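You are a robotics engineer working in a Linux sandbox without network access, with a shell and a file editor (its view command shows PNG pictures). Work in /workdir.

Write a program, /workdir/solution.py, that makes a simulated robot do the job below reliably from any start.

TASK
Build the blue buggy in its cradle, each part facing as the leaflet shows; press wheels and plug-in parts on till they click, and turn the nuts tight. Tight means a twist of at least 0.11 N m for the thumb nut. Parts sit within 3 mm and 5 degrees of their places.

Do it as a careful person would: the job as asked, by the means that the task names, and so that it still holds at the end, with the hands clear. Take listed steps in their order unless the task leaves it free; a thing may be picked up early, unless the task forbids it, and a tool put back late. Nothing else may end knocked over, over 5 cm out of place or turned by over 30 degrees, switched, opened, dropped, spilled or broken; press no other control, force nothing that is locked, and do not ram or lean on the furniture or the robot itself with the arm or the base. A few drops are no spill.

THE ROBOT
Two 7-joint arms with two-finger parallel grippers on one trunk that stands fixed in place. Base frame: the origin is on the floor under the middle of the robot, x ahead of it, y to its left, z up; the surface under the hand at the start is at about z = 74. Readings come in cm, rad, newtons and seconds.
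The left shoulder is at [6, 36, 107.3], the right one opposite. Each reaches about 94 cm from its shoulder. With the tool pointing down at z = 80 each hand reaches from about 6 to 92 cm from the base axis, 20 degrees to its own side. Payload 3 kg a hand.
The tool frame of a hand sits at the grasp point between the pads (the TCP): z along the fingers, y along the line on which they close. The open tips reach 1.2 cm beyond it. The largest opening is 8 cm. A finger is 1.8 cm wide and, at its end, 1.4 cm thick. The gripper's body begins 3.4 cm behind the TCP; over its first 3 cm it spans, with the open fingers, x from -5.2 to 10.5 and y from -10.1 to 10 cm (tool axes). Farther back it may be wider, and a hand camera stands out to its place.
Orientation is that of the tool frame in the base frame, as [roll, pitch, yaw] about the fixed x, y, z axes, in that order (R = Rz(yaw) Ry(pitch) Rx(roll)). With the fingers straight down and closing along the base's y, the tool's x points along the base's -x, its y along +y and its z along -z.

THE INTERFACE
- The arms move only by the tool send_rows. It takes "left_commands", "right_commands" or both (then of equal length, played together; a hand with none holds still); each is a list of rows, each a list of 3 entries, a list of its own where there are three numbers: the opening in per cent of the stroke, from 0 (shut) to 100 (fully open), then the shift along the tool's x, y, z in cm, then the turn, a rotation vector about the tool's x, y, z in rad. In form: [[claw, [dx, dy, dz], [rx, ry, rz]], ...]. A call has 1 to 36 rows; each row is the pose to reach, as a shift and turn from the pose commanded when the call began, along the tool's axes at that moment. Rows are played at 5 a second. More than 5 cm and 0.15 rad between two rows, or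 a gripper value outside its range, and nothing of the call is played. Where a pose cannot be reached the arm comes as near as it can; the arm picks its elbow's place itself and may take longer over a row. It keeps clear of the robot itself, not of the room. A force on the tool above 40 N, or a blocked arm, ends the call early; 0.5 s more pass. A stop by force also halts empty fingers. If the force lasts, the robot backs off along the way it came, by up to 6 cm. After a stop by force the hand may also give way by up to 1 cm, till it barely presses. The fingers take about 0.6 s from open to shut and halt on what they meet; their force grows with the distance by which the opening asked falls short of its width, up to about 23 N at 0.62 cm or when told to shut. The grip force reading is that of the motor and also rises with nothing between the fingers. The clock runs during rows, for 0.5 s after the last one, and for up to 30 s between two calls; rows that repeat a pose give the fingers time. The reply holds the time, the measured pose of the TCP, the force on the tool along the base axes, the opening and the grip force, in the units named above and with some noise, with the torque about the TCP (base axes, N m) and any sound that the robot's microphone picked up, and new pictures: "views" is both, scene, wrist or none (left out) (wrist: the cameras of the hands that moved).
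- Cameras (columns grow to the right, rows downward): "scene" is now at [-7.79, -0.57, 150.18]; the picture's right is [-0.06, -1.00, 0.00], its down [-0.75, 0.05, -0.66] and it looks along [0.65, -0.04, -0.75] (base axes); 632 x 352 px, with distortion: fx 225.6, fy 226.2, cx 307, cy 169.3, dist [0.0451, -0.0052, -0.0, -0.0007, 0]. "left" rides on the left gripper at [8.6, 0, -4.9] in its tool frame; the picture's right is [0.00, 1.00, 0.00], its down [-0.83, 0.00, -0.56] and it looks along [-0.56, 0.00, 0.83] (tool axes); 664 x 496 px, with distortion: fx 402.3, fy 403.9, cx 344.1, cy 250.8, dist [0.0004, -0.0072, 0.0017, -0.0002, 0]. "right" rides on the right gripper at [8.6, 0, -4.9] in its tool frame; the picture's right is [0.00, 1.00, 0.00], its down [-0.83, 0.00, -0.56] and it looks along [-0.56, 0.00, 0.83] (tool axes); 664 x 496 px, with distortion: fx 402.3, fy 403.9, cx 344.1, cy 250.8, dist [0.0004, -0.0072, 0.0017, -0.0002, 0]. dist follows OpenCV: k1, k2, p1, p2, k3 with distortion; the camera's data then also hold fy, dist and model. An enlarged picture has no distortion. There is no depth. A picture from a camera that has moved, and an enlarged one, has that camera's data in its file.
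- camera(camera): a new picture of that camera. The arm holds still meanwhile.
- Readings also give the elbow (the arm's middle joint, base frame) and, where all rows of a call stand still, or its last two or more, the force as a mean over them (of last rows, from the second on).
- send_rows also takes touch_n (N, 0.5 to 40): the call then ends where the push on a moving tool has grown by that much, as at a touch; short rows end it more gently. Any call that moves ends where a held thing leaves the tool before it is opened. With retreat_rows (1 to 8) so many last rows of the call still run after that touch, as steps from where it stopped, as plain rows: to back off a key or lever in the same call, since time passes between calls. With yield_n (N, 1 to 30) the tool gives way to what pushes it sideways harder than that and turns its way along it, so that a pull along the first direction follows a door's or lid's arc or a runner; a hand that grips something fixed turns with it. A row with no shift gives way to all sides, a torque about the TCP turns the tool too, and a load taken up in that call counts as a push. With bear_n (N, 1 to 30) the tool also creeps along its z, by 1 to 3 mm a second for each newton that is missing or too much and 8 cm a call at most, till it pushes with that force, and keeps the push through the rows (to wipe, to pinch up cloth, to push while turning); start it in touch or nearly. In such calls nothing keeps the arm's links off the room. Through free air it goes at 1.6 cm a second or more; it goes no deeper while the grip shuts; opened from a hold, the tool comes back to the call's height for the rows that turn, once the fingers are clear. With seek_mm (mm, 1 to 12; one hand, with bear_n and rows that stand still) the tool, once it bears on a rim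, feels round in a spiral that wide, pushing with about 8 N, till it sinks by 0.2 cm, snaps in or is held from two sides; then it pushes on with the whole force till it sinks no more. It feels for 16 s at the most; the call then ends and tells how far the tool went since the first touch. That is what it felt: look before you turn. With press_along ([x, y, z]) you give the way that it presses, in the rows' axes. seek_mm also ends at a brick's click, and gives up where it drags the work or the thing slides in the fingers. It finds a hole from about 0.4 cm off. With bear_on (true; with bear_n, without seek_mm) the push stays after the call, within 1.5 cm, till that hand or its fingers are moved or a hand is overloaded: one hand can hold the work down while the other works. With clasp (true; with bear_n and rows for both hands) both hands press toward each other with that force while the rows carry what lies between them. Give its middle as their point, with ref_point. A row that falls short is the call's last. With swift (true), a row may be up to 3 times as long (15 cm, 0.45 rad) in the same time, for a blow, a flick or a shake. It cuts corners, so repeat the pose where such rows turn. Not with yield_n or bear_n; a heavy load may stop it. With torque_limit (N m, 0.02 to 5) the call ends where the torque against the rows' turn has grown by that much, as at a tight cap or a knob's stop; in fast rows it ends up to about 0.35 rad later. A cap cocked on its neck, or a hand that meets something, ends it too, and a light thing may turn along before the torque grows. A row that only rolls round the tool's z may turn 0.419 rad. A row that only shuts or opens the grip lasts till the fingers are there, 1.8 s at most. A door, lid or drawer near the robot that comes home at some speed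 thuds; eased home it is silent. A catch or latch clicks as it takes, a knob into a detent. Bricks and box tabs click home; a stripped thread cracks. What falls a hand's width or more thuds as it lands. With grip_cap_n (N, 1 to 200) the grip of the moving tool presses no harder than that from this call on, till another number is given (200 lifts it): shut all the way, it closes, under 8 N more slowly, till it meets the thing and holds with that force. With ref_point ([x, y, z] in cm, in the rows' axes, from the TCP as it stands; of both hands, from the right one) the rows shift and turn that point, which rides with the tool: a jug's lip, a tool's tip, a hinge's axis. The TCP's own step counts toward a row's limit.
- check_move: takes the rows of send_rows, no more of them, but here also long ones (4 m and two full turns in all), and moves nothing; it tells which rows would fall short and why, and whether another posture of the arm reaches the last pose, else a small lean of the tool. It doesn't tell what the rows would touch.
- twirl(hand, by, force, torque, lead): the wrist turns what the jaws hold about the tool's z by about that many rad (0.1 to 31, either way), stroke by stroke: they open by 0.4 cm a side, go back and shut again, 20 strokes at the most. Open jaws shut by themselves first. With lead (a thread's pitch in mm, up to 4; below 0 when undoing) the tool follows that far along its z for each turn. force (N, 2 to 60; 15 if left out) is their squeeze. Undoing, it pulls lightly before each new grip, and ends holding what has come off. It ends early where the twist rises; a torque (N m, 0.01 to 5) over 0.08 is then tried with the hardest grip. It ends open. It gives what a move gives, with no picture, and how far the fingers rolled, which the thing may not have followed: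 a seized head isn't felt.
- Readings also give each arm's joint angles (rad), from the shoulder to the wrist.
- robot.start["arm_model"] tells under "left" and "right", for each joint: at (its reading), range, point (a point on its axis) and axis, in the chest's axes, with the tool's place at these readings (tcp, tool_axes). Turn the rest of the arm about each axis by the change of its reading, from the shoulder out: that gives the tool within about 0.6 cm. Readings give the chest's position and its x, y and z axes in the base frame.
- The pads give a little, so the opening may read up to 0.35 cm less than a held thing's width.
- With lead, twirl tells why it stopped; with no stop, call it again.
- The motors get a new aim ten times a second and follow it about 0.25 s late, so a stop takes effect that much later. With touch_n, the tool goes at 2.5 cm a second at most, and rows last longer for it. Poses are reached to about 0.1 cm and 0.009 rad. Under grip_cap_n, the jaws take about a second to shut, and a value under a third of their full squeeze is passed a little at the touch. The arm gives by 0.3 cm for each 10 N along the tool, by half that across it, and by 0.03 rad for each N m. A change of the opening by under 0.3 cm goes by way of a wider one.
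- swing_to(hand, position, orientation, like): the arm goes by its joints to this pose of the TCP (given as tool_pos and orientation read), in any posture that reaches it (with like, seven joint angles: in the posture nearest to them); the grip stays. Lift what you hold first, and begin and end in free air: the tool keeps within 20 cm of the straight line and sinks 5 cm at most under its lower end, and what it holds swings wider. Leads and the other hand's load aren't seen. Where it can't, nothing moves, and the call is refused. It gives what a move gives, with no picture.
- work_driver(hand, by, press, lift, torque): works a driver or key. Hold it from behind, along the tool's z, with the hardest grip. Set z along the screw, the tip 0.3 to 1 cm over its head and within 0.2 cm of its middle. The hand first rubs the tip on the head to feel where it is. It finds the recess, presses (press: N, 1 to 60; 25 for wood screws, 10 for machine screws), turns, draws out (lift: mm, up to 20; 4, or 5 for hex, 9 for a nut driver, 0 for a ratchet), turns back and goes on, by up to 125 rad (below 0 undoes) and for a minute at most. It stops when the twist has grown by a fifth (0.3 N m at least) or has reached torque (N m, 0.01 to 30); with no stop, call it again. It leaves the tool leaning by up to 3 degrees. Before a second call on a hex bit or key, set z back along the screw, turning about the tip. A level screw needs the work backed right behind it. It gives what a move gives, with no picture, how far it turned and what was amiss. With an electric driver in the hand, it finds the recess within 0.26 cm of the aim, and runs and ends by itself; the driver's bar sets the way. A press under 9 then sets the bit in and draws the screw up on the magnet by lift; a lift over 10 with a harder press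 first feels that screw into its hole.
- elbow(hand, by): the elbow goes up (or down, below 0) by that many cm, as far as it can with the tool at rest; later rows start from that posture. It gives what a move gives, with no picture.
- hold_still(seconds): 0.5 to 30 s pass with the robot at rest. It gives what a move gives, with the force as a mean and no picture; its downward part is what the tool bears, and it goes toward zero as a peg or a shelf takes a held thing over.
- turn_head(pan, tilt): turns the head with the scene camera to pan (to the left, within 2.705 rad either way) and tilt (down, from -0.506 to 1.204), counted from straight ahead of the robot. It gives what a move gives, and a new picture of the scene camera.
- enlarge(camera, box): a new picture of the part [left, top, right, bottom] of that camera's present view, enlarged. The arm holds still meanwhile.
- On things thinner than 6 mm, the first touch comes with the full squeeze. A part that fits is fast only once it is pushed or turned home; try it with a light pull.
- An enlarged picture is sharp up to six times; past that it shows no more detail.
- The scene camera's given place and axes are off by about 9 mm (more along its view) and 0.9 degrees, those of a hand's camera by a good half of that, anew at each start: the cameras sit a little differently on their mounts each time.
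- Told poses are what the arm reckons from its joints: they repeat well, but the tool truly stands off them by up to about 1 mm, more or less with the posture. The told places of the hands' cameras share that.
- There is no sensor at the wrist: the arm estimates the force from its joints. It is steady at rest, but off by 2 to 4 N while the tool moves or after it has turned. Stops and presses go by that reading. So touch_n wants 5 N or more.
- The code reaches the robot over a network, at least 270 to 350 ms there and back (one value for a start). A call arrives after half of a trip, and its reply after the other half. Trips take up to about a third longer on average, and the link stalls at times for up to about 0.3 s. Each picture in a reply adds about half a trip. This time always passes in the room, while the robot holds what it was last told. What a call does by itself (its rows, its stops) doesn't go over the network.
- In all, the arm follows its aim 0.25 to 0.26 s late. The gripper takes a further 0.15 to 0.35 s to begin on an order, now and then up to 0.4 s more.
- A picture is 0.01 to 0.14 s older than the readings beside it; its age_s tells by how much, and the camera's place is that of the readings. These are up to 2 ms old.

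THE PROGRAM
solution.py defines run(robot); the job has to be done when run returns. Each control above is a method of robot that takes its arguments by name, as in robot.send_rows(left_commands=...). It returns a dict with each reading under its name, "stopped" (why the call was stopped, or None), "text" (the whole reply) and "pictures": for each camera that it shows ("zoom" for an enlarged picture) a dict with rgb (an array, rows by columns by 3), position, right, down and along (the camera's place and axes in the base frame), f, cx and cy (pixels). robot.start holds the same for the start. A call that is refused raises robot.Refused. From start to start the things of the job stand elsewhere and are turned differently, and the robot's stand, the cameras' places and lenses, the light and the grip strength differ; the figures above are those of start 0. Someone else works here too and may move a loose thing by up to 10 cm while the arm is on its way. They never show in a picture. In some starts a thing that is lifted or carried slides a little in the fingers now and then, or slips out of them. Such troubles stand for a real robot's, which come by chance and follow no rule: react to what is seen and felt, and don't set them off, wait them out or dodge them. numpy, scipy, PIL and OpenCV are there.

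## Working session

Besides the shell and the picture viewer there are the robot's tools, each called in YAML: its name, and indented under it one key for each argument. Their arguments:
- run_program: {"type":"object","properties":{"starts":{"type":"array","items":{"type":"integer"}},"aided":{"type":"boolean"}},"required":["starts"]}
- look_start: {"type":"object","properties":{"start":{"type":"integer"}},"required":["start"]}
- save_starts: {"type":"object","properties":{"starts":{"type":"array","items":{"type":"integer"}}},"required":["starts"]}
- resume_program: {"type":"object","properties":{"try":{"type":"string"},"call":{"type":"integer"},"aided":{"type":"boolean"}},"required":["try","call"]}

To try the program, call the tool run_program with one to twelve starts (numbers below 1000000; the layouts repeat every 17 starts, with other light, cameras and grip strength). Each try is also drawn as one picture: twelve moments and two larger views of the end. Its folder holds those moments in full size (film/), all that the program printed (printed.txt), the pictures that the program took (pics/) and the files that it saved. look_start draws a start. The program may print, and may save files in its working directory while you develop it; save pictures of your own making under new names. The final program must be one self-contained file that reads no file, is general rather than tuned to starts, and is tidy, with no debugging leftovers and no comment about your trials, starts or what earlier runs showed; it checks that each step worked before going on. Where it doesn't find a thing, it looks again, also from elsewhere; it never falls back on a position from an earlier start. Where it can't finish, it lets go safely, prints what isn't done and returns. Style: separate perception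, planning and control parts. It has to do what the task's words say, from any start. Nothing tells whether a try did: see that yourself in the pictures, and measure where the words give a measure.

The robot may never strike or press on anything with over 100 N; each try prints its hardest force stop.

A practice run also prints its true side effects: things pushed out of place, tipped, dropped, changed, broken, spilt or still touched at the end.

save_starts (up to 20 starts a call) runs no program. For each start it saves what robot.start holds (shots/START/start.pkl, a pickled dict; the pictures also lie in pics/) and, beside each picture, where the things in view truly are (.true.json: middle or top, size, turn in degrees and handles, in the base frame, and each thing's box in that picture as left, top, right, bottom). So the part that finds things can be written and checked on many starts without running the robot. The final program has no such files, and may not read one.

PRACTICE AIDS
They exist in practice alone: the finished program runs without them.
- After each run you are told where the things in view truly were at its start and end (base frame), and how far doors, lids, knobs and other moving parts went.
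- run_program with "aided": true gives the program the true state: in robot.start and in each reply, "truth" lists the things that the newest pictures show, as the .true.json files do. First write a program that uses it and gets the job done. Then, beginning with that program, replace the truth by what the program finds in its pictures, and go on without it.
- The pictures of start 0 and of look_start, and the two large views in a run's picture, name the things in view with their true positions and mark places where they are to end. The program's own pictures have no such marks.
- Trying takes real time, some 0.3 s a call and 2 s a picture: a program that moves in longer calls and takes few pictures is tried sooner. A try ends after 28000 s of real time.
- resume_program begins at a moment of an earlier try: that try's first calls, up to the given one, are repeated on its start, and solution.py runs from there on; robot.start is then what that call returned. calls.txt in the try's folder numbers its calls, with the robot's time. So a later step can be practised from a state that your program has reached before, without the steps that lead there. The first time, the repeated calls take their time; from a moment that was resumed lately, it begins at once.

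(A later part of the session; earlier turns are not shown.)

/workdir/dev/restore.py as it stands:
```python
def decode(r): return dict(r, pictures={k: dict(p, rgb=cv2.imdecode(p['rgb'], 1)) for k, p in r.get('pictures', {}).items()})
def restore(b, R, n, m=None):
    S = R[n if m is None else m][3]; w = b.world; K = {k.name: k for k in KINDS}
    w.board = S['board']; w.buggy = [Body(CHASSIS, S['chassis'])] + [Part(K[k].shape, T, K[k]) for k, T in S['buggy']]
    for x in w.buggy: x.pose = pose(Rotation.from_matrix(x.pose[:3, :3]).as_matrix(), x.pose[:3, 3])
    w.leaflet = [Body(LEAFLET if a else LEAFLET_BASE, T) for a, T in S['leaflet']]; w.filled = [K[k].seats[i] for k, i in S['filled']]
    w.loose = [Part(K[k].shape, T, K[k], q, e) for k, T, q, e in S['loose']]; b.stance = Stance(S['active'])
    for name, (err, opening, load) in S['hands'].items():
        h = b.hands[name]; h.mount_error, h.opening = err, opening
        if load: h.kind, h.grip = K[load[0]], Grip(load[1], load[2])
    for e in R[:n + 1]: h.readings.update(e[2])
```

```bash
cd /workdir && cat src/f_control.py
```

```text
# ======================================================================================
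# Control
# ======================================================================================

class Trouble(Exception):
    """A step did not work, and may be tried again."""


class Refusal(Trouble):
    """The robot would not carry out a call."""


class Slip(Trouble):
    """A part has left the fingers, or has tipped over between them."""


class Stuck(Exception):
    """The job cannot go on."""


class Hand:
    """One arm's controls and readings in terms of poses, and what its fingers hold."""

    def __init__(self, robot, name, linkage, readings, sounds):
        self.robot, self.name, self.linkage, self.readings, self.sounds = robot, name, linkage, readings, sounds
        self.opening, self.mount_error = 8.0, np.eye(4)
        self.kind = self.grip = None

    def call(self, control, **arguments):
        try:
            reply = getattr(self.robot, control)(**arguments)
        except self.robot.Refused as refusal:
            raise Refusal(f'{control} was refused: {refusal}') from None
        self.readings.update(reply)
        self.sounds.update((reply.get('heard') or '').split(', '))
        return reply

    @property
    def tool(self):
        axes = Rotation.from_euler('xyz', self.readings[self.name + '_orientation'])
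        return pose(axes.as_matrix(), self.readings[self.name + '_tool_pos'])

    @property
    def joints(self):
        return np.array(self.readings[self.name + '_joint angles'])

    @property
    def gap(self):
        return self.readings[self.name + '_finger_gap']

    @property
    def force(self):
        return np.array(self.readings[self.name + '_force'])

    @property
    def load(self):
        return Part(self.kind.shape, self.tool @ inverse(self.grip.pose), self.kind)

    def holds(self, grip):
        return -0.45 < self.gap - grip.width < 0.25

    def bodies(self):
        return [Body(fingers(round(self.gap, 1)), self.tool), Body(PALM, self.tool)] + ([self.load] if self.kind else [])

    def points(self):
        """Rows of a point on the hand or its load, and the room that it needs."""
        points = hand_points(round(self.gap, 1), round(self.gap, 1))
        return np.r_[points, np.insert(apply(inverse(self.grip.pose), self.kind.shape.skin), 3, 0.1, 1)] if self.kind else points

    def send(self, rows, **options):
        """Plays rows of opening (cm), shift and turn."""
        rows = [[float(100 * gap / 8), np.array(move, float).tolist(), np.array(spin, float).tolist()] for gap, move, spin in rows]
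        return self.call('send_rows', **{self.name + '_commands': rows}, **options)

    def move(self, *legs, **options):
        """Goes in straight lines by legs of tool pose and cm per row."""
        rows, last = [], np.zeros(6)
        for target, pace in legs:
            step = step_between(np.eye(4), inverse(self.tool) @ target)
            count = int(max(np.linalg.norm((step - last)[:3]) / pace, np.linalg.norm((step - last)[3:]) / 0.12)) + 1
            rows += [(self.opening, row[:3], row[3:]) for row in np.linspace(last, step, min(count, 36 // len(legs)) + 1)[1:]]
            last = step
        return self.send(rows, **options)

    def reach(self, *legs, within=0.3, **options):
        """Like move, through what should be free air."""
        stopped = self.move(*legs, **options)['stopped']
        distance, angle = apart(self.tool, legs[-1][0])
        if distance > within or angle > 0.05:
            raise Trouble(f'the {self.name} hand fell {distance:.1f} cm short ({stopped})')

    def seek(self, direction, force):
        """Presses along a direction, and feels round for the way in."""
        return self.send([(self.opening, 0 * Z, 0 * Z)] * 8, bear_n=force, seek_mm=4,
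                         press_along=(direction @ self.tool[:3, :3]).tolist())

    def set_fingers(self, opening, **options):
        self.opening = min(8, opening)
        self.send([(self.opening, 0 * Z, 0 * Z)], **options)

    def close_on(self, kind, grip):
        self.set_fingers(0, grip_cap_n=200)
        if not self.holds(grip):
            raise Trouble(f'the fingers closed to {self.gap:.1f} cm on the {kind.name}')
        self.kind, self.grip = kind, grip

    def check_load(self):
        if self.kind and (self.gap < 0.3 or not self.holds(self.grip)):
            self.grip = replace(self.grip, width=round(self.gap, 1))
            raise Slip(f'the {self.kind.name} slipped in the fingers')

    def release(self, opening):
        self.kind = self.grip = None
        self.set_fingers(opening)

    def swing(self, joints):
        tool = self.linkage.tool_at(joints)
        reply = self.call('swing_to', hand=self.name, position=tool[:3, 3].tolist(), like=joints.tolist(),
                          orientation=Rotation.from_matrix(tool[:3, :3]).as_euler('xyz').tolist())
        self.check_load()
        if apart(self.tool, tool)[0] > 1.5:
            raise Trouble(f'the {self.name} arm did not get there ({reply["stopped"]})')

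    def look(self, others=(), at=None, radius=None):
        """A view from the hand's camera, enlarged round a point if one is given."""
        if at is None:
            picture = self.call('camera', camera=self.name)['pictures'][self.name]
        else:
            whole = self.robot.start['pictures'][self.name]
            size, local = np.array(whole['rgb'].shape[1::-1]), apply(inverse(self.tool @ CAMERA_MOUNT), at)
            half = size * np.clip(whole['f'] * radius / local[2] / size[1], 0.12, 0.5)
            centre = np.clip((whole['cx'], whole['cy']) + whole['f'] * local[:2] / local[2], half, size - half)
            box = [int(v) for v in (*(centre - half), *(centre + half))]
            picture = self.call('enlarge', camera=self.name, box=box)['pictures']['zoom']
        return View(picture, self.mount_error, [self.bodies()[0], *others])

    def winding(self, tool, stroke):
        """Of a tool pose and its twin half a turn on, the one that leaves the wrist room for a stroke, and the roll to it."""
        sense = np.sign(self.linkage.axes[6] @ self.linkage.tool[:3, 2])
        back, ahead = np.sort(sense * (np.array([self.linkage.lowest[6], self.linkage.highest[6]]) - self.joints[6]))
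        roll = rotvec_of(inverse(self.tool) @ tool)[2]
        wind = min((angle for angle in roll + np.pi * np.arange(-2, 3) if back + 0.1 < angle < ahead - stroke - 0.1), key=abs)
        return tool @ turn((wind - roll) * Z), wind

    def slips_round(self):
        """Whether the nut between the open fingers withstands all the twist that their squeeze can put on it.

        The pads then ride over its knurls, and the gap changes as they go round.
        """
        gaps, steps = [], (0, 0.2, 0.2, 0.2, 0.2)
        for angle in steps:
            self.send([(0, 0 * Z, angle * Z)])
            gaps.append(self.gap)
        self.send(rolls(self.opening, 0, -sum(steps)))
        return np.ptp(gaps[1:]) > 0.045


def rolls(gap, start, end):
    """Rows that roll the tool between two angles."""
    return [(gap, 0 * Z, angle * Z) for angle in np.linspace(start, end, int(abs(end - start) / 0.4) + 2)]


class Builder:
    """Carries out the steps of the leaflet, and checks each by sight, touch and sound."""

    # Where each hand's camera looks from: x and y (to its own side) of the aim, heading, elevation, distance.
    SURVEY = [(0, 30, 0, 62, 40), (0, 32, 60, 55, 36), (0, 4, 28, 45, 30), (-3, 4, 0, 70, 36),
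              (0, 8, -80, 40, 30), (3, 0, -140, 62, 32), (2, 32, -120, 66, 40)]
    HOVER = 5.0
    # The thread's pitch, and the tool's height over the deck while it turns a nut.
    NUT_PITCH, NUT_HOLD = 0.08, 1.7
    # With this squeeze (N) the pads slip round a nut at about 0.25 N m: twice what is asked, and too little to strip it.
    NUT_SQUEEZE = 24

    def __init__(self, robot):
        self.world = World(find_chassis(View(robot.start['pictures']['scene'])))
        self.planner = Planner(robot.start, self.world)
        readings, self.sounds = dict(robot.start), set()
        self.hands = {name: Hand(robot, name, self.planner.linkages[name], readings, self.sounds) for name in HANDS}
        self.stance = Stance()

    # ---- getting about

    def other(self, hand):
        return next(other for other in self.hands.values() if other is not hand)

    def eased(self, hand, tool):
        return self.planner.eased(hand.name, tool, hand.joints).tool

    def rise(self, hand):
        """Lifts a hand straight up till it is over everything on the table."""
        top = self.planner.aloft(hand.tool, hand.points())
        height = top[2, 3] - hand.tool[2, 3]
        if height > 0.5:
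            clear = self.eased(hand, above(hand.tool, min(height, 2.5)))
            hand.reach((clear, 0.9), (self.eased(hand, self.planner.aloft(clear, hand.points())), 3.5), within=1)
            hand.check_load()

    def travel(self, stance, tool=None):
        """Swings an arm into a stance's posture, with its hand at or over a tool pose."""
        hand = self.hands[stance.hand]
        self.rise(hand)
        tool = self.planner.aloft(stance.tool if tool is None else tool, hand.points())
        goal = self.planner.eased(hand.name, tool, stance.joints)
        route = goal and self.planner.route(hand.name, hand.joints, goal.joints, hand.points(), self.other(hand).bodies())
        if not route:
            raise Trouble(f'the {hand.name} arm has no free way')
        while route:
            try:
                hand.swing(route[0])
                route.pop(0)
            except Refusal:
                if np.abs(route[0] - hand.joints).max() > 0.25:
                    route.insert(0, (hand.joints + route[0]) / 2)
                else:
                    hand.reach((hand.linkage.tool_at(route.pop(0)), 2), within=1)
        return hand

    def rest(self, hand):
        stance = self.planner.rests[hand.name]
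        if apart(hand.tool, stance.tool)[0] > 2:
            self.travel(stance)

    def go(self, stance, tool=None):
        """Like travel, with the other arm put out of the way first."""
        if not stance:
            raise Trouble('no posture reaches there')
        self.rest(self.other(self.hands[stance.hand]))
        self.stance = stance
        return self.travel(stance, tool)

    # ---- looking

    def look_from(self, stances, at=None, radius=None):
        """Views from those of the stances that can be reached."""
        views = []
        for stance in stances:
            try:
                hand = self.go(stance)
                if hand.opening < 8:
                    hand.set_fingers(8)
                views.append(hand.look((), at, radius))
            except Trouble:
                continue
        return views

    def sweep(self, name, veer=0):
        """Views of one hand's half of the table."""
        side = HANDS[name]
        return self.look_from(
            self.planner.viewpoint(name, apply(self.world.board, (x, y * side, 0)), (heading + veer) * side * DEG, elevation * DEG, distance, 0.5)
            for x, y, heading, elevation, distance in self.SURVEY)

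    def circle(self, point, count, elevation, distance, radius=None):
        """Views of a point from several sides, by the hand that has it easiest."""
        first = min((self.planner.viewpoint(name, point, 0, elevation, distance, 3) for name in HANDS),
                    key=lambda stance: stance.cost + 0.4 * (stance.hand != self.stance.hand))
        if not first:
            return []
        along = (first.tool @ CAMERA_MOUNT)[:3, 2]
        headings = np.arctan2(along[1], along[0]) - HANDS[first.hand] * np.radians([90, -80][:count - 1])
        others = [self.planner.viewpoint(first.hand, point, heading, elevation, distance, 0.6) for heading in headings]
        return self.look_from([first, *others], point if radius else None, radius)

    def survey(self):
        """Finds the chassis, the cameras' true mounts, the board, the leaflet and the parts."""
        world = self.world
        for veer in 0, 25:
            views = {name: self.sweep(name, veer) for name in HANDS}
            everything = sum(views.values(), [])
            for view in everything:
                view.expect(world.fixtures()[:2])
            chassis, errors, counts = calibrate(search_level(CHASSIS, world.chassis, everything, (7, 7, 0.15)), views)
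            world.board = world.buggy[0].pose = chassis
            if min(counts) >= 3:
                break
        else:
            raise Stuck('the chassis was not found')
        for hand in self.hands.values():
            hand.mount_error = errors[hand.name]
            for view in views[hand.name]:
                view.pose, view.tints = view.told @ hand.mount_error, None
        world.find_board(everything)
        world.find_leaflet(everything)
        world.take_stock(everything)

    def review(self, views):
        if views:
            self.world.forget_absent(views)
            self.world.take_stock(views)

    def locate(self, kind, places):
        """Makes sure of the loose parts of a kind, after a look round places where things may have moved.

        While parts are missing, it looks over the whole table again, each time from elsewhere.
        """
        for k, place in enumerate(places):
            if all(np.linalg.norm((place - other)[:2]) > 10 for other in places[:k]):
                self.review(self.circle(np.r_[place[:2], TABLE_HEIGHT + 3], 3, 58 * DEG, 31))
        for veer, name in itertools.product((30, -30, 0), HANDS):
            for part in self.world.parts(kind):
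                if not (part.examined or part.upright and part.quality > 0.7):
                    self.world.examine(part, self.circle(part.middle, 2, 50 * DEG, 23, part.shape.radius + 3))
            if self.world.parts(kind) and not (places and self.world.missing(kind)):
                return
            self.review(self.sweep(name, veer))
        if not self.world.parts(kind):
            raise Stuck(f'no {kind.name} is in sight')

    def check_grip(self, hand, others=()):
        """Sees how the load sits in the fingers, and gives the view."""
        view = hand.look(others)
        hand.check_load()
        held = self.world.find_held(hand.load, hand.tool, view)
        if held.quality < World.POOR:
            raise Trouble(f'the {hand.kind.name} does not sit in the fingers as it should')
        hand.grip = replace(hand.grip, pose=inverse(held.pose) @ hand.tool)
        return view

    # ---- handling

    def take(self, part, stance):
        hover = self.planner.eased(stance.hand, above(stance.tool, self.HOVER), stance.joints).tool
        hand = self.go(stance, hover)
        hand.opening = stance.opening
        hand.reach((hover, 3), within=0.5)
        grip = inverse(part.pose) @ stance.tool
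        if not self.world.confirm(part, hand.look()):
            raise Trouble(f'the {part.kind.name} does not lie as it did')
        tool = part.pose @ grip
        if room(tool, hand_points(stance.grip.width + 0.1, stance.opening), self.world.bodies(part)) < -0.5:
            raise Trouble(f'the fingers have no room at the {part.kind.name}')
        hand.reach((self.eased(hand, above(tool, 3)), 1), (tool, 0.5), touch_n=8, within=0.2)
        hand.close_on(part.kind, stance.grip)
        self.world.loose.remove(part)
        self.rise(hand)

    def hand_over(self, give, receive):
        giver = self.travel(give)
        giver.reach((give.tool, 2))
        grip = inverse(giver.load.pose) @ receive.tool
        self.check_grip(giver)
        taker = self.other(giver)
        taker.set_fingers(receive.opening)
        tool = giver.load.pose @ grip
        if room(tool, hand_points(receive.grip.width, receive.opening), giver.bodies()[:2]) < 0:
            raise Trouble(f'the {giver.kind.name} has slid out of the other hand\'s reach')
        self.travel(receive, tool @ shift(-Planner.RUN_UP * Z))
        taker.reach((tool @ shift(-4 * Z), 1), (tool, 0.5), touch_n=8, within=0.2)
        taker.close_on(giver.kind, receive.grip)
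        giver.release(give.opening)
        giver.reach((giver.tool @ shift(-Planner.RUN_UP * Z), 1.5), within=1)
        taker.check_load()

    def set_down(self, stance):
        """Puts a hand's load on the board, with allowance for how it has slid in the fingers."""
        hand, tool = self.go(stance), stance.tool
        hand.reach((shift(2.5 * Z) @ tool, 2.5))
        hand.check_load()
        held = self.world.find_held(hand.load, hand.tool, hand.look())
        adjusted = nearest_twin(hand.kind, tool @ inverse(stance.grip.pose), held.pose) @ inverse(held.pose) @ hand.tool
        if held.quality > World.FAIR and room(adjusted, hand_points(stance.grip.width, stance.opening), self.world.bodies()) > 0:
            tool = adjusted
        hand.move((shift(0.8 * Z) @ tool, 0.5), (shift(-0.05 * Z) @ tool, 0.2), touch_n=9)
        self.world.loose.append(hand.load)
        hand.release(stance.opening)
        self.rise(hand)

    def aim(self, hand, seat):
        """The tool pose that seats the load, from one view of both the load and the buggy."""
        if not self.world.follow_buggy([self.check_grip(hand)], [hand.load]):
            raise Trouble('the buggy is not where it was')
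        return nearest_twin(hand.kind, self.world.chassis @ seat, hand.load.pose) @ hand.grip.pose

    def line_up(self, hand, seat):
        """Brings the load to just before its seat, and gives the tool pose that seats it."""
        before = shift(self.world.outward(hand.kind, seat) * (hand.kind.travel + 0.6))
        for _ in range(4):
            goal = self.aim(hand, seat)
            if room(shift(hand.kind.thread * Z) @ goal, hand_points(hand.grip.width, hand.grip.width), self.world.bodies()) < -0.5:
                raise Trouble(f'the {hand.kind.name} has slid too far in the fingers')
            distance, angle = apart(hand.tool, before @ goal)
            if distance < 0.3 and angle < 0.04:
                return goal
            hand.reach((shift(Z * min(distance, 2) / 2) @ before @ goal, 2), (before @ goal, 0.5))
        raise Trouble(f'the {hand.kind.name} does not stay still in the fingers')

    def push_home(self, hand, seat, goal, harder):
        """Slides the load onto its seat, and tells whether it went all the way, with a click if it should."""
        kind = hand.kind
        outward = self.world.outward(kind, seat)
        beyond, force, squeeze = (0.45, 11, kind.squeeze + 3 * harder) if kind.joint == 'clicks' else (0.15, 7, 200)
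        legs = (kind.travel + 0.45, 0.15), (kind.thread + 0.2, 0.12 + kind.travel / 15), (kind.thread - beyond - 0.1 * harder, 0.08)

        def home():
            hand.check_load()
            if kind.joint == 'clicks':
                return 'snap' in self.sounds
            return (hand.tool[:3, 3] - goal[:3, 3]) @ outward < kind.thread + 0.17

        self.sounds.discard('snap')
        hand.move(*((shift(outward * height) @ goal, pace) for height, pace in legs), touch_n=force + 2 * harder, grip_cap_n=squeeze)
        if not home():
            hand.seek(-outward, force + 2 * harder)
        return home()

    def screw_down(self, hand, seat, nut):
        """Runs a nut down its thread, and tells whether it is tight.

        It goes by quarter turns, in which the fingers stay fore and aft of the nut and so clear of the sockets.
        """
        stroke, deck = np.pi / 2, (self.world.chassis @ seat)[2, 3]
        hold, wind = hand.winding(pose(self.world.chassis[:3, :3], (*nut.pose[:2, 3], deck + self.NUT_HOLD))
                                  @ OVER @ turn(stroke / 2 * Z), stroke)
        hand.opening = opening = 2.7
        hand.reach((shift(0.7 * Z) @ hold @ turn(-wind * Z), 0.5))
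        hand.send(rolls(opening, 0, wind))
        hand.reach((hold, 0.5))
        turns_left = min(nut.pose[2, 3] - deck + 0.15, nut.kind.thread) / self.NUT_PITCH + 0.5
        while turns_left > -3:
            hand.send(3 * (rolls(0, 0, stroke) + rolls(opening, stroke, 0)), grip_cap_n=self.NUT_SQUEEZE)
            if hand.gap < opening - 0.2 or apart(hand.tool, hold)[1] > 0.1:
                hand.set_fingers(opening)
                return False
            turns_left -= 0.75
            if turns_left <= 0 and hand.slips_round():
                return True
        return False

    def inspect(self, hand, kind, seat):
        """Lifts the open hand off a seat. Gives the part that is seen there, and whether it sits true."""
        free = shift(self.world.outward(kind, seat) * [1.5, 1.5, 0]) @ hand.tool
        hand.reach((free, 0.5), (above(free, 2), 0.7), (above(free, self.HOVER), 2), within=1)
        views = [hand.look()]
        for second_look in False, True:
            if second_look:
                views = self.circle(part.middle, 2, 45 * DEG, 23, 8) or views
            if not self.world.follow_buggy(views, [Body(kind.shape, self.world.chassis @ seat)]) and second_look:
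                raise Stuck('the buggy has left its cradle')
            part = self.world.find_seated(kind, seat, views)
            distance, angle = mismatch(kind, part.pose, self.world.chassis @ seat)
            if part.quality > 0.4 and distance < 0.24 and angle < 4 * DEG:
                return part, True
        return part, False

    def tighten(self, stance, seat):
        """Screws down the nut that a hand has set on its post."""
        hand, part = self.hands[stance.hand], self.hands[stance.hand].load
        hand.release(stance.opening)
        self.world.follow_buggy([hand.look()], [part])
        astray = ((self.world.chassis @ seat)[:3, 3] - part.pose[:3, 3]) * [1, 1, 0]
        if np.linalg.norm(astray) > 0.2:
            part.pose = shift(astray) @ part.pose
        for attempt in range(3):
            if attempt:
                self.go(stance, shift(2 * Z) @ stance.tool)
            tight = self.screw_down(hand, seat, part)
            part, seated = self.inspect(hand, part.kind, seat)
            offset = apply(inverse(self.world.chassis @ seat), part.middle)
            if tight and seated or part.quality < 0.4 or np.hypot(*offset[:2]) > 0.3:
                return part, tight and seated
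        if not seated:
            raise Stuck('a nut does not go down its thread')
        print('A nut is down on the deck, but its twist was not felt.')
        return part, True

    def fit(self, stance, seat):
        """Puts a hand's load on a seat. If it then does not sit there, it counts as loose again."""
        kind = self.hands[stance.hand].kind
        outward = self.world.outward(kind, seat)
        hand = self.go(stance, shift(outward * (kind.travel + 0.6) + 2 * Z) @ stance.tool)
        for attempt in range(4):
            goal = self.line_up(hand, seat)
            if self.push_home(hand, seat, goal, min(attempt, 2)):
                break
            hand.reach((shift(outward * (kind.travel + 0.6)) @ goal, 0.5), within=1)
        else:
            raise Trouble(f'the {kind.name} does not go home')
        if kind.joint == 'screws':
            part, seated = self.tighten(stance, seat)
        else:
            hand.release(stance.opening)
            part, seated = self.inspect(hand, kind, seat)
        if not seated and kind.joint == 'clicks':
            print(f'The {kind.name} clicked, but was not seen to sit true.')
        elif not seated:
            self.world.loose.append(replace(part, quality=0))
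            raise Trouble(f'the {kind.name} does not sit in its place')
        self.world.fill(kind, seat)

    def press_again(self, part):
        """Pinches a part that is on the buggy, and presses it home."""
        stance = self.planner.hold_on(part)
        outward = self.world.outward(part.kind, inverse(self.world.chassis) @ part.pose)
        hand = self.go(stance, above(stance.tool, self.HOVER))
        hand.set_fingers(stance.opening)
        hand.reach((above(stance.tool, 3), 2), (stance.tool, 0.5), touch_n=8)
        hand.set_fingers(0, grip_cap_n=part.kind.squeeze)
        hand.move((shift(-0.45 * outward) @ stance.tool, 0.08), touch_n=11)
        hand.release(stance.opening)
        self.inspect(hand, part.kind, inverse(self.world.chassis) @ part.pose)

    def mend(self):
        """After a pop, presses the parts that had clicked till the loose one clicks again. The last but one is likeliest."""
        print('Setback: something popped loose.')
        parts = [part for part in self.world.buggy[:0:-1] if part.kind.joint == 'clicks']
        for part in 2 * (parts[1::-1] + parts[2:]):
            self.sounds.clear()
            try:
                self.press_again(part)
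            except Trouble:
                self.let_go()
            if 'snap' in self.sounds and 'pop' not in self.sounds:
                return
        print('What popped loose was not heard to click again.')

    def let_go(self):
        """Frees both hands without dropping anything, and lifts them clear."""
        for hand in sorted(self.hands.values(), key=lambda hand: bool(hand.kind)):
            if hand.kind and hand.gap > 0.3:
                self.set_down(self.planner.way_down(hand.name, hand.load, hand.grip))
            elif hand.kind or hand.opening < hand.gap - 0.2:
                hand.release(hand.gap + 0.8)
            self.rise(hand)

    # ---- the job

    def carry_out(self, move):
        self.take(move.part, move.take)
        if move.give:
            self.hand_over(move.give, move.receive)
        if move.seat is None:
            self.set_down(move.leave)
            self.planner.tried.append(move.leave)
        else:
            self.fit(move.leave, move.seat)

    def install(self, kind):
        """Fills all seats of a kind. After trouble it frees the hands, looks round and plans anew."""
        world, places = self.world, []
        for _ in range(8 + 3 * len(kind.seats)):
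            move = Move()
            try:
                self.let_go()
                self.locate(kind, places)
                places = []
                move = self.planner.next_move(world.parts(kind), world.open_seats(kind), self.stance.hand)
                if not move:
                    raise Trouble(f'no hand can get at the {kind.name}')
                self.carry_out(move)
            except Trouble as trouble:
                print(f'Setback: {trouble}.')
                for part in [move.part] if move else world.parts(kind):
                    part.examined, part.quality = False, 0
                    places.append(part.middle)
                places += [hand.tool[:3, 3] for hand in self.hands.values() if hand.kind]
                if not isinstance(trouble, Slip):
                    self.planner.tried.append(self.stance)
            if not world.open_seats(kind):
                return
        raise Stuck(f'the {kind.name} takes too many tries')

    def build(self):
        self.survey()
        for kind in KINDS:
            self.planner.tried = []
            self.install(kind)
            if 'pop' in self.sounds:
                self.mend()

    def withdraw(self):
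        self.let_go()
        for hand in sorted(self.hands.values(), key=lambda hand: hand.name != self.stance.hand):
            self.rest(hand)


def run(robot):
    builder = Builder(robot)
    for step in builder.build, builder.withdraw:
        try:
            step()
        except (Trouble, Stuck) as trouble:
            print(f'Stopped: {trouble}.')
    left = [f'{len(seats)} x {kind.name}' for kind in KINDS if (seats := builder.world.open_seats(kind))]
    print(f'Not fitted: {", ".join(left)}.' if left else 'The buggy is built.')
```

```bash
cd /workdir && for s in 114 115 116 121 124; do echo "== $s"; grep -B7 -A9 "pop" runs/034_start$s/log.txt | cut -c1-170; done
```

```text
== 114
345 979s PLAN driver [60.1 -28.7 76.9] [0 0 20] q0.93 | r lean0 w1.6 c0.0 | r lean0 w1.6 c0.0 [0.6 0. ] 0s
348 984s confirm True driver [60.1 -28.5 76.9] [0 0 20] q0.93 err[0.07 0.09 -0.01] [0.01 0.15 0.04] [0. -0.1 0.1] q [1. 1.]
350 989s gap 1.55 31.7
353 993s held [-0.03 0.1 -0.11] [0.2 0.2 0.1] q [0.85 0.84] err [0.03 0.11 0.01]
353 993s buggy 0.65 [-0.06 0.15 0.14] [-0.1 0. -1.1] True
355 996s held [0.01 -0.07 -0.01] [-0.1 -0. -0.1] q [0.86 0.87] err [-0.01 0.09 0.04]
355 996s buggy 0.66 [-0.05 0.13 0.15] [-0. 0. -1.] True
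356 1002s send_rows stopped in row 17 (right hand): TOUCH heard: snap, pop F [0.6, 0.1, 3.5]
356 1002s push True [0.07 -0.02 -0.03] [-0.1 -0.3 -0. ] dF [0.6 0. 4.7]
359 1005s buggy 0.72 [-0.08 0.13 0.13] [-0. 0. -1.2] True
359 1005s seated driver [0.04 0.02 0.02] [0.1 -0.4 -0.2] q1.01
363 1014s send_rows None heard: snap F [-0.2, 1.2, -0.2]
364 1017s send_rows stopped in row 7 (right hand): TOUCH F [1.9, -0.1, 0.5]
367 1021s buggy 0.70 [-0.03 0.13 0.1 ] [-0.2 0.1 -1. ] True
367 1021s seated computer [0.05 0.01 -0.01] [-0.2 -0.3 0. ] q0.67
367 1021s PLAN sensor [69.1 -30.1 77.1] [0 0 43] q0.97 | r lean0 w4.4 c0.0 | r lean0 w4.4 c0.0 [-5.7 0. ] 0s
371 1028s confirm False sensor [68.9 -30.9 77.8] [-94 -34 41] q0.97 [0.6 -1.9 2.34] [-50.5 -80.3 -29.3] q [-0.1 0.12]
== 115
365 1036s PLAN driver [60.2 -36.9 76.9] [0 0 -38] q0.92 | r lean0 w1.6 c0.0 | r lean0 w1.6 c0.0 [0.6 0. ] 0s
368 1042s confirm True driver [60.1 -36.9 76.9] [0 0 -38] q0.92 err[-0. 0.02 -0.01] [-0.08 0.02 0.04] [-0.1 -0.1 -0.1] q [0.98 0.98]
370 1047s gap 1.51 44.0
373 1051s held [0.03 0.01 -0.03] [-0.1 0.2 -0.1] q [0.82 0.83] err [-0.01 0.01 -0.04]
373 1051s buggy 0.71 [-0.1 0.11 0.12] [-0. 0. -1.6] True
375 1054s held [-0.01 0.04 -0.03] [0. 0.4 -0.1] q [0.83 0.83] err [0.01 0.05 0.03]
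375 1054s buggy 0.71 [-0.08 0.14 0.11] [-0. 0.1 -1.6] True
376 1060s send_rows stopped in row 16 (right hand): TOUCH heard: snap, pop F [1.0, -0.7, 1.1]
376 1060s push True [-0.01 0.03 -0. ] [0.1 -0.3 0.1] dF [2.3 -0.2 0.7]
379 1063s buggy 0.75 [-0.09 0.12 0.09] [0. 0.1 -1.6] True
379 1063s seated driver [-0.04 0. 0.02] [-0.1 -0.5 0. ] q0.96
383 1073s send_rows None heard: snap F [1.2, 0.2, -0.1]
387 1079s buggy 0.76 [-0.11 0.11 0.1 ] [0. 0. -1.5] True
387 1079s seated computer [0.01 -0.01 -0.04] [-0.8 0.2 -0.3] q0.63
393 1090s examine sensor [50.8 -48.1 74.7] [177 90 94] q0.89 err[-0.02 -0.02 -0.13] 2 moved 0.08 0.01
393 1090s PLAN sensor [50.8 -48.1 74.7] [177 90 94] q0.89 | r lean0 w4.4 c1.3 | r lean0 w4.4 c0.7 SPOT 8s
396 1108s confirm True sensor [50.8 -48.1 74.7] [180 90 97] q0.89 err[0.02 0.04 -0.08] [0.04 0.06 0.05] [0.1 0. 0. ] q [0.98 0.99]
== 116
396 1152s gap 1.51 43.5
399 1156s held [0.03 0.05 -0.06] [-0.6 -0.1 0.6] q [0.89 0.89] err [0.15 0.1 0.15]
399 1156s buggy 0.71 [0.08 0.08 0.15] [0. -0. -1.] True
401 1159s held [-0. -0.02 -0.02] [-0.1 0.1 0.1] q [0.88 0.89] err [0.2 0.12 0.12]
401 1159s buggy 0.72 [0.12 0.08 0.14] [0.1 -0. -1. ] True
402 1165s send_rows stopped in row 17 (left hand): TOUCH heard: snap F [0.9, 1.2, 0.5]
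402 1165s push True [0.07 0.01 -0.01] [-0.1 0.2 0.1] dF [1.7 2.4 0.2]
403 1166s send_rows None heard: pop F [0.5, 0.7, 0.7]
405 1168s buggy 0.75 [0.08 0.07 0.1 ] [0. -0. -0.9] True
405 1168s seated driver [0.02 -0. 0. ] [0.3 -0.1 0.3] q1.02
410 1180s send_rows stopped in row 6 (left hand): TOUCH heard: snap F [0.2, 0.8, 0.3]
413 1184s buggy 0.77 [0.05 0.08 0.12] [0.1 0.1 -0.9] True
413 1184s seated computer [0.06 0. -0.02] [0.3 -0.5 0.3] q0.69
413 1184s PLAN sensor [48.8 -29.8 75.4] [0 0 87] q0.94 | r lean0 w4.4 c0.4 | r lean0 w4.4 c0.0 [-5.7 0. ] 0s
417 1193s confirm True sensor [48.8 -29.8 75.5] [0 0 87] q0.94 [0.02 0.05 0.03] [-0. -0. -0.5] q [1.07 1.08]
419 1199s gap 4.32 43.0
422 1205s held [0.06 0.09 -0.07] [-0.1 0.2 0.1] q [0.9 0.91]
== 121
423 1234s gap 1.52 43.2
426 1239s held [0.04 0.06 -0.04] [0.3 -0.2 -0. ] q [0.68 0.68] err [-0.01 -0.08 0.05]
426 1239s buggy 0.65 [0.07 -0.01 0.07] [0. -0. -0.9] True
428 1242s held [0. 0.01 -0.03] [0.2 0.3 -0.1] q [0.66 0.67] err [0. -0.02 0.02]
428 1242s buggy 0.66 [0.07 0. 0.1 ] [0.1 0. -1. ] True
429 1247s send_rows stopped in row 16 (right hand): TOUCH heard: snap F [-3.1, 0.3, 0.0]
429 1247s push True [-0.03 -0.02 -0.03] [0.1 -0.2 0.1] dF [-2.7 -0.6 0.7]
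430 1249s send_rows None heard: pop F [0.8, 0.1, 1.0]
432 1251s buggy 0.69 [0.11 -0.03 0.08] [0.1 0. -0.9] True
432 1251s seated driver [0.03 -0.02 0.06] [-0.2 0.3 -0.1] q0.84
437 1266s send_rows None heard: snap F [-0.5, 0.1, -0.3]
438 1268s send_rows stopped in row 6 (left hand): TOUCH F [0.9, 1.4, 0.3]
441 1271s buggy 0.74 [-0.03 0.08 0.07] [0.1 0.1 -0.8] True
441 1271s seated computer [-0. -0. -0.04] [0.5 0.6 0.2] q0.60
441 1271s PLAN sensor [49.2 -31. 75.5] [0 0 147] q0.92 | r lean11 w1.5 c1.3 | r lean11 w1.5 c0.6 [-5.7 0. ] 1s
445 1282s confirm True sensor [49.2 -30.9 75.5] [0 0 148] q0.92 [-0.02 0.07 0.01] [-0. -0. 0.9] q [0.99 0.99]
447 1287s gap 1.42 43.0
== 124
406 1119s PLAN driver [56.3 7.5 76.8] [0 0 -140] q0.92 | r lean11 w1.6 c0.4 | r lean11 w1.6 c0.1 [0.6 0. ] 1s
409 1126s confirm True driver [56.1 7.4 76.8] [0 0 -140] q0.92 err[-0.05 -0.08 -0.09] [-0.2 -0.09 0.03] [0. -0. -0.2] q [1.03 1.05]
411 1132s gap 1.54 26.3
414 1141s held [0.02 0.01 -0.03] [-0. 0.5 -0.1] q [0.89 0.89] err [0.07 -0.06 -0.03]
414 1141s buggy 0.71 [-0.11 -0.04 0.09] [-0. 0.1 -0.1] True
416 1144s held [0.02 0. -0.02] [-0. 0.1 0. ] q [0.84 0.84] err [0.09 -0.06 -0.05]
416 1144s buggy 0.75 [-0.12 -0.04 0.12] [-0. 0.2 -0.1] True
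417 1149s send_rows None heard: snap, pop F [2.4, -2.5, 9.1]
417 1149s push True [0.04 0.02 -0.03] [-0.3 -0.3 0.1] dF [1.7 2. 6.3]
420 1154s buggy 0.72 [-0.15 -0.02 0.08] [-0.1 0.1 -0.1] True
420 1154s seated driver [0.02 0. 0. ] [-0. 0.1 0.2] q0.96
426 1171s send_rows None heard: snap F [0.8, 2.1, 6.5]
429 1175s buggy 0.78 [-0.15 -0.01 0.14] [-0. 0. -0.1] True
429 1175s seated computer [0.12 0.01 -0.07] [0.3 -0.8 0.2] q0.68
435 1186s examine sensor [51.2 -20. 77.9] [-90 0 -151] q1.03 2 moved 0.15 0.00
435 1186s PLAN sensor [51.2 -20. 77.9] [-90 0 -151] q1.03 | r lean56 w1.5 c1.7 | r lean34 w1.5 c1.8 [-5.7 0. ] 0s
440 1197s confirm True sensor [51.1 -20. 77.9] [-90 0 -152] q1.03 [-0.13 -0.01 0. ] [-0.1 0. -0.1] q [0.7 0.77]
```

```bash
cd /workdir && cat dev/rec.py; python dev/rec.py 34 114 354 358 | cut -c1-400; python dev/rec.py 34 116 401 404 | cut -c1-400; python dev/rec.py 34 124 416 419 | cut -c1-400
```

```text
import pickle,cv2,glob,numpy as np
def rec(run,start=None):
    d=glob.glob('/workdir/runs/%03d_start%s'%(run,'*' if start is None else start))[0]
    out=[]; f=open(d+'/rec.pkl','rb')
    while True:
        try: e=pickle.load(f)
        except Exception: break
        if isinstance(e[2],dict): out.append(e)
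    return out
def pic(e):
    p=list(e[2]['pictures'].values())[-1]; return dict(p,rgb=cv2.imdecode(p['rgb'],1))
def show(R,a,b):
    for i in range(a,min(b+1,len(R))):
        n,kw,r=R[i][:3]; h=kw.get('hand') or kw.get('camera') or ('left' if 'left_commands' in kw else 'right')
        rows=kw.get(h+'_commands'); o={k:v for k,v in kw.items() if not k.endswith('commands') and k not in('hand','like','position','orientation','camera')}
        if 'clock' in r: print(i,'%.1f'%r['clock'],n[:5],h[0],(len(rows),round(rows[-1][0]),np.round(rows[-1][1],2).tolist(),np.round(rows[-1][2],2).tolist()) if rows else '',o or '','P',r[h+'_tool_pos'],r[h+'_orientation'],'F',r[h+'_force'],'T',r[h+'_wrist_torque'][2],'g',r[h+'_finger_gap'],r[h+'_grasp_force'],(r['stopped'] or '')[:60])
if __name__=='__main__':
    import sys; a=list(map(int,sys.argv[1:])); show(rec(a[0],a[1]),a[2],a[3])
354 995.9 send_ r (4, 0, [0.03, -0.09, 2.09], [0.0, -0.01, 0.0])  P [53.46, -3.84, 88.18] [-3.142, 0.005, 3.114] F [0.0, 0.1, -1.2] T -0.02 g 1.55 32.7 
356 1001.8 send_ r (17, 0, [-0.01, 0.02, 1.66], [-0.0, 0.0, -0.01]) {'touch_n': 11, 'grip_cap_n': 8} P [53.55, -3.84, 86.94] [-3.142, 0.007, 3.122] F [0.6, 0.1, 3.5] T 0.01 g 1.59 10.4 stopped in row 17 (right hand): the force on the tool change
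357 1003.2 send_ r (1, 31, [0.0, 0.0, 0.0], [0.0, 0.0, 0.0])  P [53.44, -3.88, 86.94] [-3.142, 0.007, 3.122] F [-0.2, 1.2, 1.1] T -0.07 g 2.48 0.0 
358 1005.2 send_ r (6, 31, [-0.04, -0.0, -5.0], [0.0, 0.0, 0.0])  P [53.47, -3.87, 91.87] [3.142, 0.005, 3.122] F [-1.4, 0.6, -0.7] T -0.15 g 2.48 0.0 
402 1165.0 send_ l (17, 0, [-0.33, 0.03, 1.62], [0.01, -0.0, -0.0]) {'touch_n': 11, 'grip_cap_n': 8} P [43.92, 6.12, 87.07] [-3.131, -0.201, 3.137] F [0.9, 1.2, 0.5] T 0.16 g 1.57 11.1 stopped in row 17 (left hand): the force on the tool changed
403 1166.4 send_ l (1, 31, [0.0, 0.0, 0.0], [0.0, 0.0, 0.0])  P [43.84, 6.13, 87.06] [-3.131, -0.194, 3.136] F [0.5, 0.7, 0.7] T 0.2 g 2.48 0.0 
404 1168.5 send_ l (6, 31, [0.96, -0.0, -4.91], [0.0, 0.0, 0.0])  P [43.84, 6.21, 92.06] [-3.131, -0.192, 3.136] F [-0.4, -0.1, -0.9] T 0.02 g 2.48 0.0 
417 1149.2 send_ r (17, 0, [0.36, 0.05, 1.62], [-0.0, -0.01, -0.01]) {'touch_n': 11, 'grip_cap_n': 8} P [43.41, 6.01, 86.9] [-3.136, 0.209, 3.14] F [2.4, -2.5, 9.1] T -0.18 g 1.58 8.5 
418 1151.8 send_ r (1, 31, [0.0, 0.0, 0.0], [0.0, 0.0, 0.0])  P [43.38, 6.01, 86.88] [-3.135, 0.21, 3.142] F [0.8, -1.1, 0.3] T -0.14 g 2.49 0.1 
419 1153.9 send_ r (6, 31, [-1.05, -0.0, -4.89], [0.0, -0.0, -0.0])  P [43.33, 5.99, 91.48] [-3.135, 0.208, 3.142] F [1.3, 0.4, -2.7] T -0.1 g 2.49 0.1 
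```

```bash
cd /workdir && cat dev/resume_head.py; cat /tmp/x.py; cat dev/par.py; cat dev/trailer.py | head -120
```

```text
import sys; sys.path.insert(0,'/workdir/dev')
from rec import rec
K={k.name:k for k in KINDS}
exec(open('/workdir/dev/restore.py').read())
def resumed(robot,run,k,n,m=None):
    global find_chassis
    R=rec(run,k); live=robot.start; robot.start=decode(R[0][2]); find_chassis=lambda v:R[1][3]['chassis']; b=Builder(robot); restore(b,R,n,m)
    b.hands['left'].readings.update(live); return b,R[n+1][1]

def _run(robot):
    P={}; exec(open('/workdir/dev/par.py').read(),P)
    n={42:500,43:551,64:404}[_START]
    b,kw=resumed(robot,30,_START,n)
    name='left' if 'left_commands' in kw else 'right'; h=b.hands[name]
    def show(tag,r): print(tag, r.get('heard'), (r['stopped'] or '')[:40], 'z %.2f'%h.tool[2,3], h.force, 'gap', h.gap, r[name+'_grasp_force'])
    if P.get('pre'): show('pre',h.send([(0,0*Z,0*Z)]*2, grip_cap_n=P['cap']))
    kw=dict(kw,grip_cap_n=P['cap'])
    show('push',h.call('send_rows',**kw))
    if P.get('pull'):
        show('grip',h.send([(0,0*Z,0*Z)]*3, grip_cap_n=18))
        for k in range(8): show('pull',h.send([(0,-0.08*Z,0*Z)]*3))
    else:
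        show('open',h.send([(3,0*Z,0*Z)]))
cap=13


# ---- development harness (not part of the final program)
import os, time, pickle, traceback, sys
cv2.setNumThreads(1)
np.set_printoptions(suppress=True, precision=2, linewidth=250)
_LOG = open(os.environ.get('DEVLOG', 'log.txt'), 'w'); _S = {'clock': 0, 'n': 0, 't0': time.time(), 'truth': [], 'depth': 0}
_NAMES = {'drive motor':'motor','buggy battery':'battery','deck spacer':'spacer','upper deck':'deck','drive wheel':'wheel','thumb nut':'nut','computer board':'computer','driver board':'driver','range finder':'sensor','light bar':'strip'}
def _say(*a): print('%d %.0fs' % (_S['n'], _S['clock']), ' '.join(' '.join(map(str, a)).split()).replace('[ ', '['), file=_LOG, flush=True)
def _rpy(T): return Rotation.from_matrix(T[:3, :3]).as_euler('xyz', degrees=True).round().astype(int)
def _d(A, B):
    s = step_between(A, B); return '%s %s' % (s[:3].round(2), (s[3:] / DEG).round(1))
def _part(p):
    s = '%s %s %s q%.2f' % (p.kind.name, p.middle.round(1), _rpy(p.pose), p.quality)
    c = [t for t in _S['truth'] if _NAMES.get(t['name']) == p.kind.name]
    if c:
        t = min(c, key=lambda t: np.linalg.norm(t['centre'] - p.middle)); s += ' err%s' % (p.middle - t['centre']).round(2)
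    return s
def _st(s): return '-' if not s else '%s lean%.0f w%.1f c%.1f' % (s.hand[0], np.arccos(np.clip(-s.tool[2, 2], -1, 1)) / DEG, s.grip.width, s.cost + s.grip.cost)
def _snap():
    b = _S.get('b')
    if not b: return None
    w = b.world
    return dict(board=w.board, chassis=w.chassis, leaflet=[(x.shape is LEAFLET, x.pose) for x in w.leaflet], buggy=[(p.kind.name, p.pose) for p in w.buggy[1:]],
                filled=[(k.name, i) for k in KINDS for i, s in enumerate(k.seats) if any(s is f for f in w.filled)], loose=[(p.kind.name, p.pose, p.quality, p.examined) for p in w.loose],
                hands={n: (h.mount_error, h.opening, h.kind and (h.kind.name, h.grip.pose, h.grip.width)) for n, h in b.hands.items()}, active=b.stance.hand)
class _Rec:
    def __init__(s, robot):
        s._r = robot; s.start = robot.start; s.Refused = robot.Refused; s._f = open(os.environ.get('DEVREC', 'rec.pkl'), 'wb'); s._dump('start', {}, robot.start)
    def _dump(s, name, kw, r):
        if isinstance(r, dict): r = dict(r, pictures={k: dict(p, rgb=cv2.imencode('.png', p['rgb'])[1]) for k, p in r.get('pictures', {}).items()})
        pickle.dump((name, kw, r, _snap()), s._f); s._f.flush()
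    def __getattr__(s, name):
        def f(**kw):
            try: r = getattr(s._r, name)(**kw)
            except s.Refused as e:
                _say('REFUSED', name, str(e)[:150]); s._dump(name, kw, str(e)); raise
            _S['n'] += 1; _S['clock'] = r.get('clock', _S['clock'])
            if r.get('pictures'): _S['truth'] = r.get('truth', [])
            s._dump(name, kw, r)
            heard = [l for l in r['text'].split('\n') if 'heard' in l]
            h = kw.get('hand') or ('left' if 'left_commands' in kw else 'right')
            if r['stopped'] or heard or name == 'twirl': _say('   ', name, str(r['stopped']).replace('the force on the tool changed by as much as was asked', 'TOUCH').split(';')[0], *heard, 'F', r.get(h + '_force'), r.get('fingers rolled', ''))
            if os.path.exists('/workdir/STOP'): raise SystemExit
            return r
        return f
def _wrap(cls, name, before=None, after=None):
    f = getattr(cls, name)
    def g(self, *a, **k):
        m = before(self, *a, **k) if before else None
        r = f(self, *a, **k)
        if after: after(self, r, m, *a)
        return r
    setattr(cls, name, g)
_wrap(Trouble, '__init__', lambda s, m: _say('TROUBLE', m))
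_wrap(World, 'take_stock', lambda s, v: list(s.loose), lambda s, r, m, v: ([_say('  found', _part(p)) for p in s.loose if p not in m and (m or p.quality < 0.7 or p.pose[2, 2] < .99 and p.kind.name not in ('spacer', 'motor'))], _say('stock: missing', [k.name for k in KINDS if s.missing(k)], 'chassis', s.chassis[:3, 3])))
_wrap(World, 'forget_absent', lambda s, v: list(s.loose), lambda s, r, m, v: [_say('  forgot', _part(p)) for p in m if p not in s.loose])
_wrap(World, 'examine', lambda s, p, v: p.pose, lambda s, r, m, p, v: _say('  examine', _part(p), len(v), 'moved %.2f %.2f' % mismatch(p.kind, m, p.pose)))
_wrap(World, 'confirm', lambda s, p, v: p.pose, lambda s, r, m, p, v: _say('  confirm', r, _part(p), _d(m, p.pose), 'q', np.array(_S['q'][:1] + [max(_S['q'][1:] or [0])])))
_wrap(World, 'prepare', lambda s, *a: _S.update(q=[]))
_wrap(World, 'follow_buggy', lambda s, *a: s.chassis, lambda s, r, m, *a: _say('  buggy %.2f' % max(_S['fit'][-2:]), _d(s.board, s.chassis), r))
_wrap(World, 'find_held', lambda s, *a: _S.update(q=[]), lambda s, r, m, p, T, v: _say('  held', _d(inverse(T) @ p.pose @ shift(p.shape.middle), inverse(T) @ r.pose @ shift(p.shape.middle)), 'q', np.array(_S['q'][:1] + [max(_S['q'][1:])]), *_part(r).partition(' err')[1:]))
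_wrap(World, 'find_seated', None, lambda s, r, m, k, seat, v: _say('  seated', k.name, _d(s.chassis @ seat @ shift(k.shape.middle), r.pose @ shift(k.shape.middle)), 'q%.2f' % r.quality))
_wrap(Planner, 'next_move', lambda s, *a, **k: time.process_time(), lambda s, m, t, *a: _say('PLAN', _part(m.part).partition(' err')[0] if m.part else None, '|', _st(m.take), '|', _st(m.leave), 'SPOT' if m.seat is None else m.seat[:2, 3], 'HANDOVER' if m.give else '', '%.0fs' % (time.process_time() - t)))
_wrap(Builder, 'push_home', lambda s, h, *a: h.force, lambda s, r, m, h, seat, goal, *a: _say('  push', r, _d(goal, h.tool), 'dF', h.force - m))
_wrap(Hand, 'close_on', None, lambda s, r, m, k, g: _say('  gap', s.gap, s.readings[s.name + '_grasp_force']))
_wrap(Builder, '__init__', None, lambda s, *a: _S.update(b=s))
_wrap(Planner, 'route', None, lambda s, r, m, *a: r or len(a) > 5 or pickle.dump((_S['n'], _snap(), a[:4]), open('route%d.pkl' % _S['n'], 'wb')))
_wrap(Hand, 'seek', lambda s, *a: s.tool, lambda s, r, m, *a: _say('  SEEK', _d(m, s.tool), r['text'].partition('head pan')[2].partition('\n')[2][:300]))
_fit_edges = fit_edges
def fit_edges(*a, **k):
    f = _fit_edges(*a, **k); _S['fit'] = _S.get('fit', [])[-1:] + [f.agreement]; return f
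_wrap(Builder, 'screw_down', None, lambda s, r, m, *a: _say('  SCREW', r))
_wrap(Hand, 'send', None, lambda s, r, m, *a: _S.update(gaps=_S.get('gaps', [])[-5:] + [(s.gap, r[s.name + '_wrist_torque'][2])]))
_wrap(Hand, 'slips_round', None, lambda s, r, m: _say('  slips', r, np.array(_S['gaps']).T))
_judge = judge
def judge(*a, **k):
    p = _judge(*a, **k); _S.setdefault('q', []).append(p.quality); return p
_run = run
_START = int(os.getcwd().rpartition('start')[2] or 0) if 'start' in os.getcwd() else 0
exec(open('/workdir/dev/opts.py').read())
def run(robot):
    try: _run(_Rec(robot))
    except SystemExit: pass
    except Exception: _LOG.write(traceback.format_exc()); print('CRASH')
    _say('END real %.0fs cpu %.0fs' % (time.time() - _S['t0'], time.process_time()))
```

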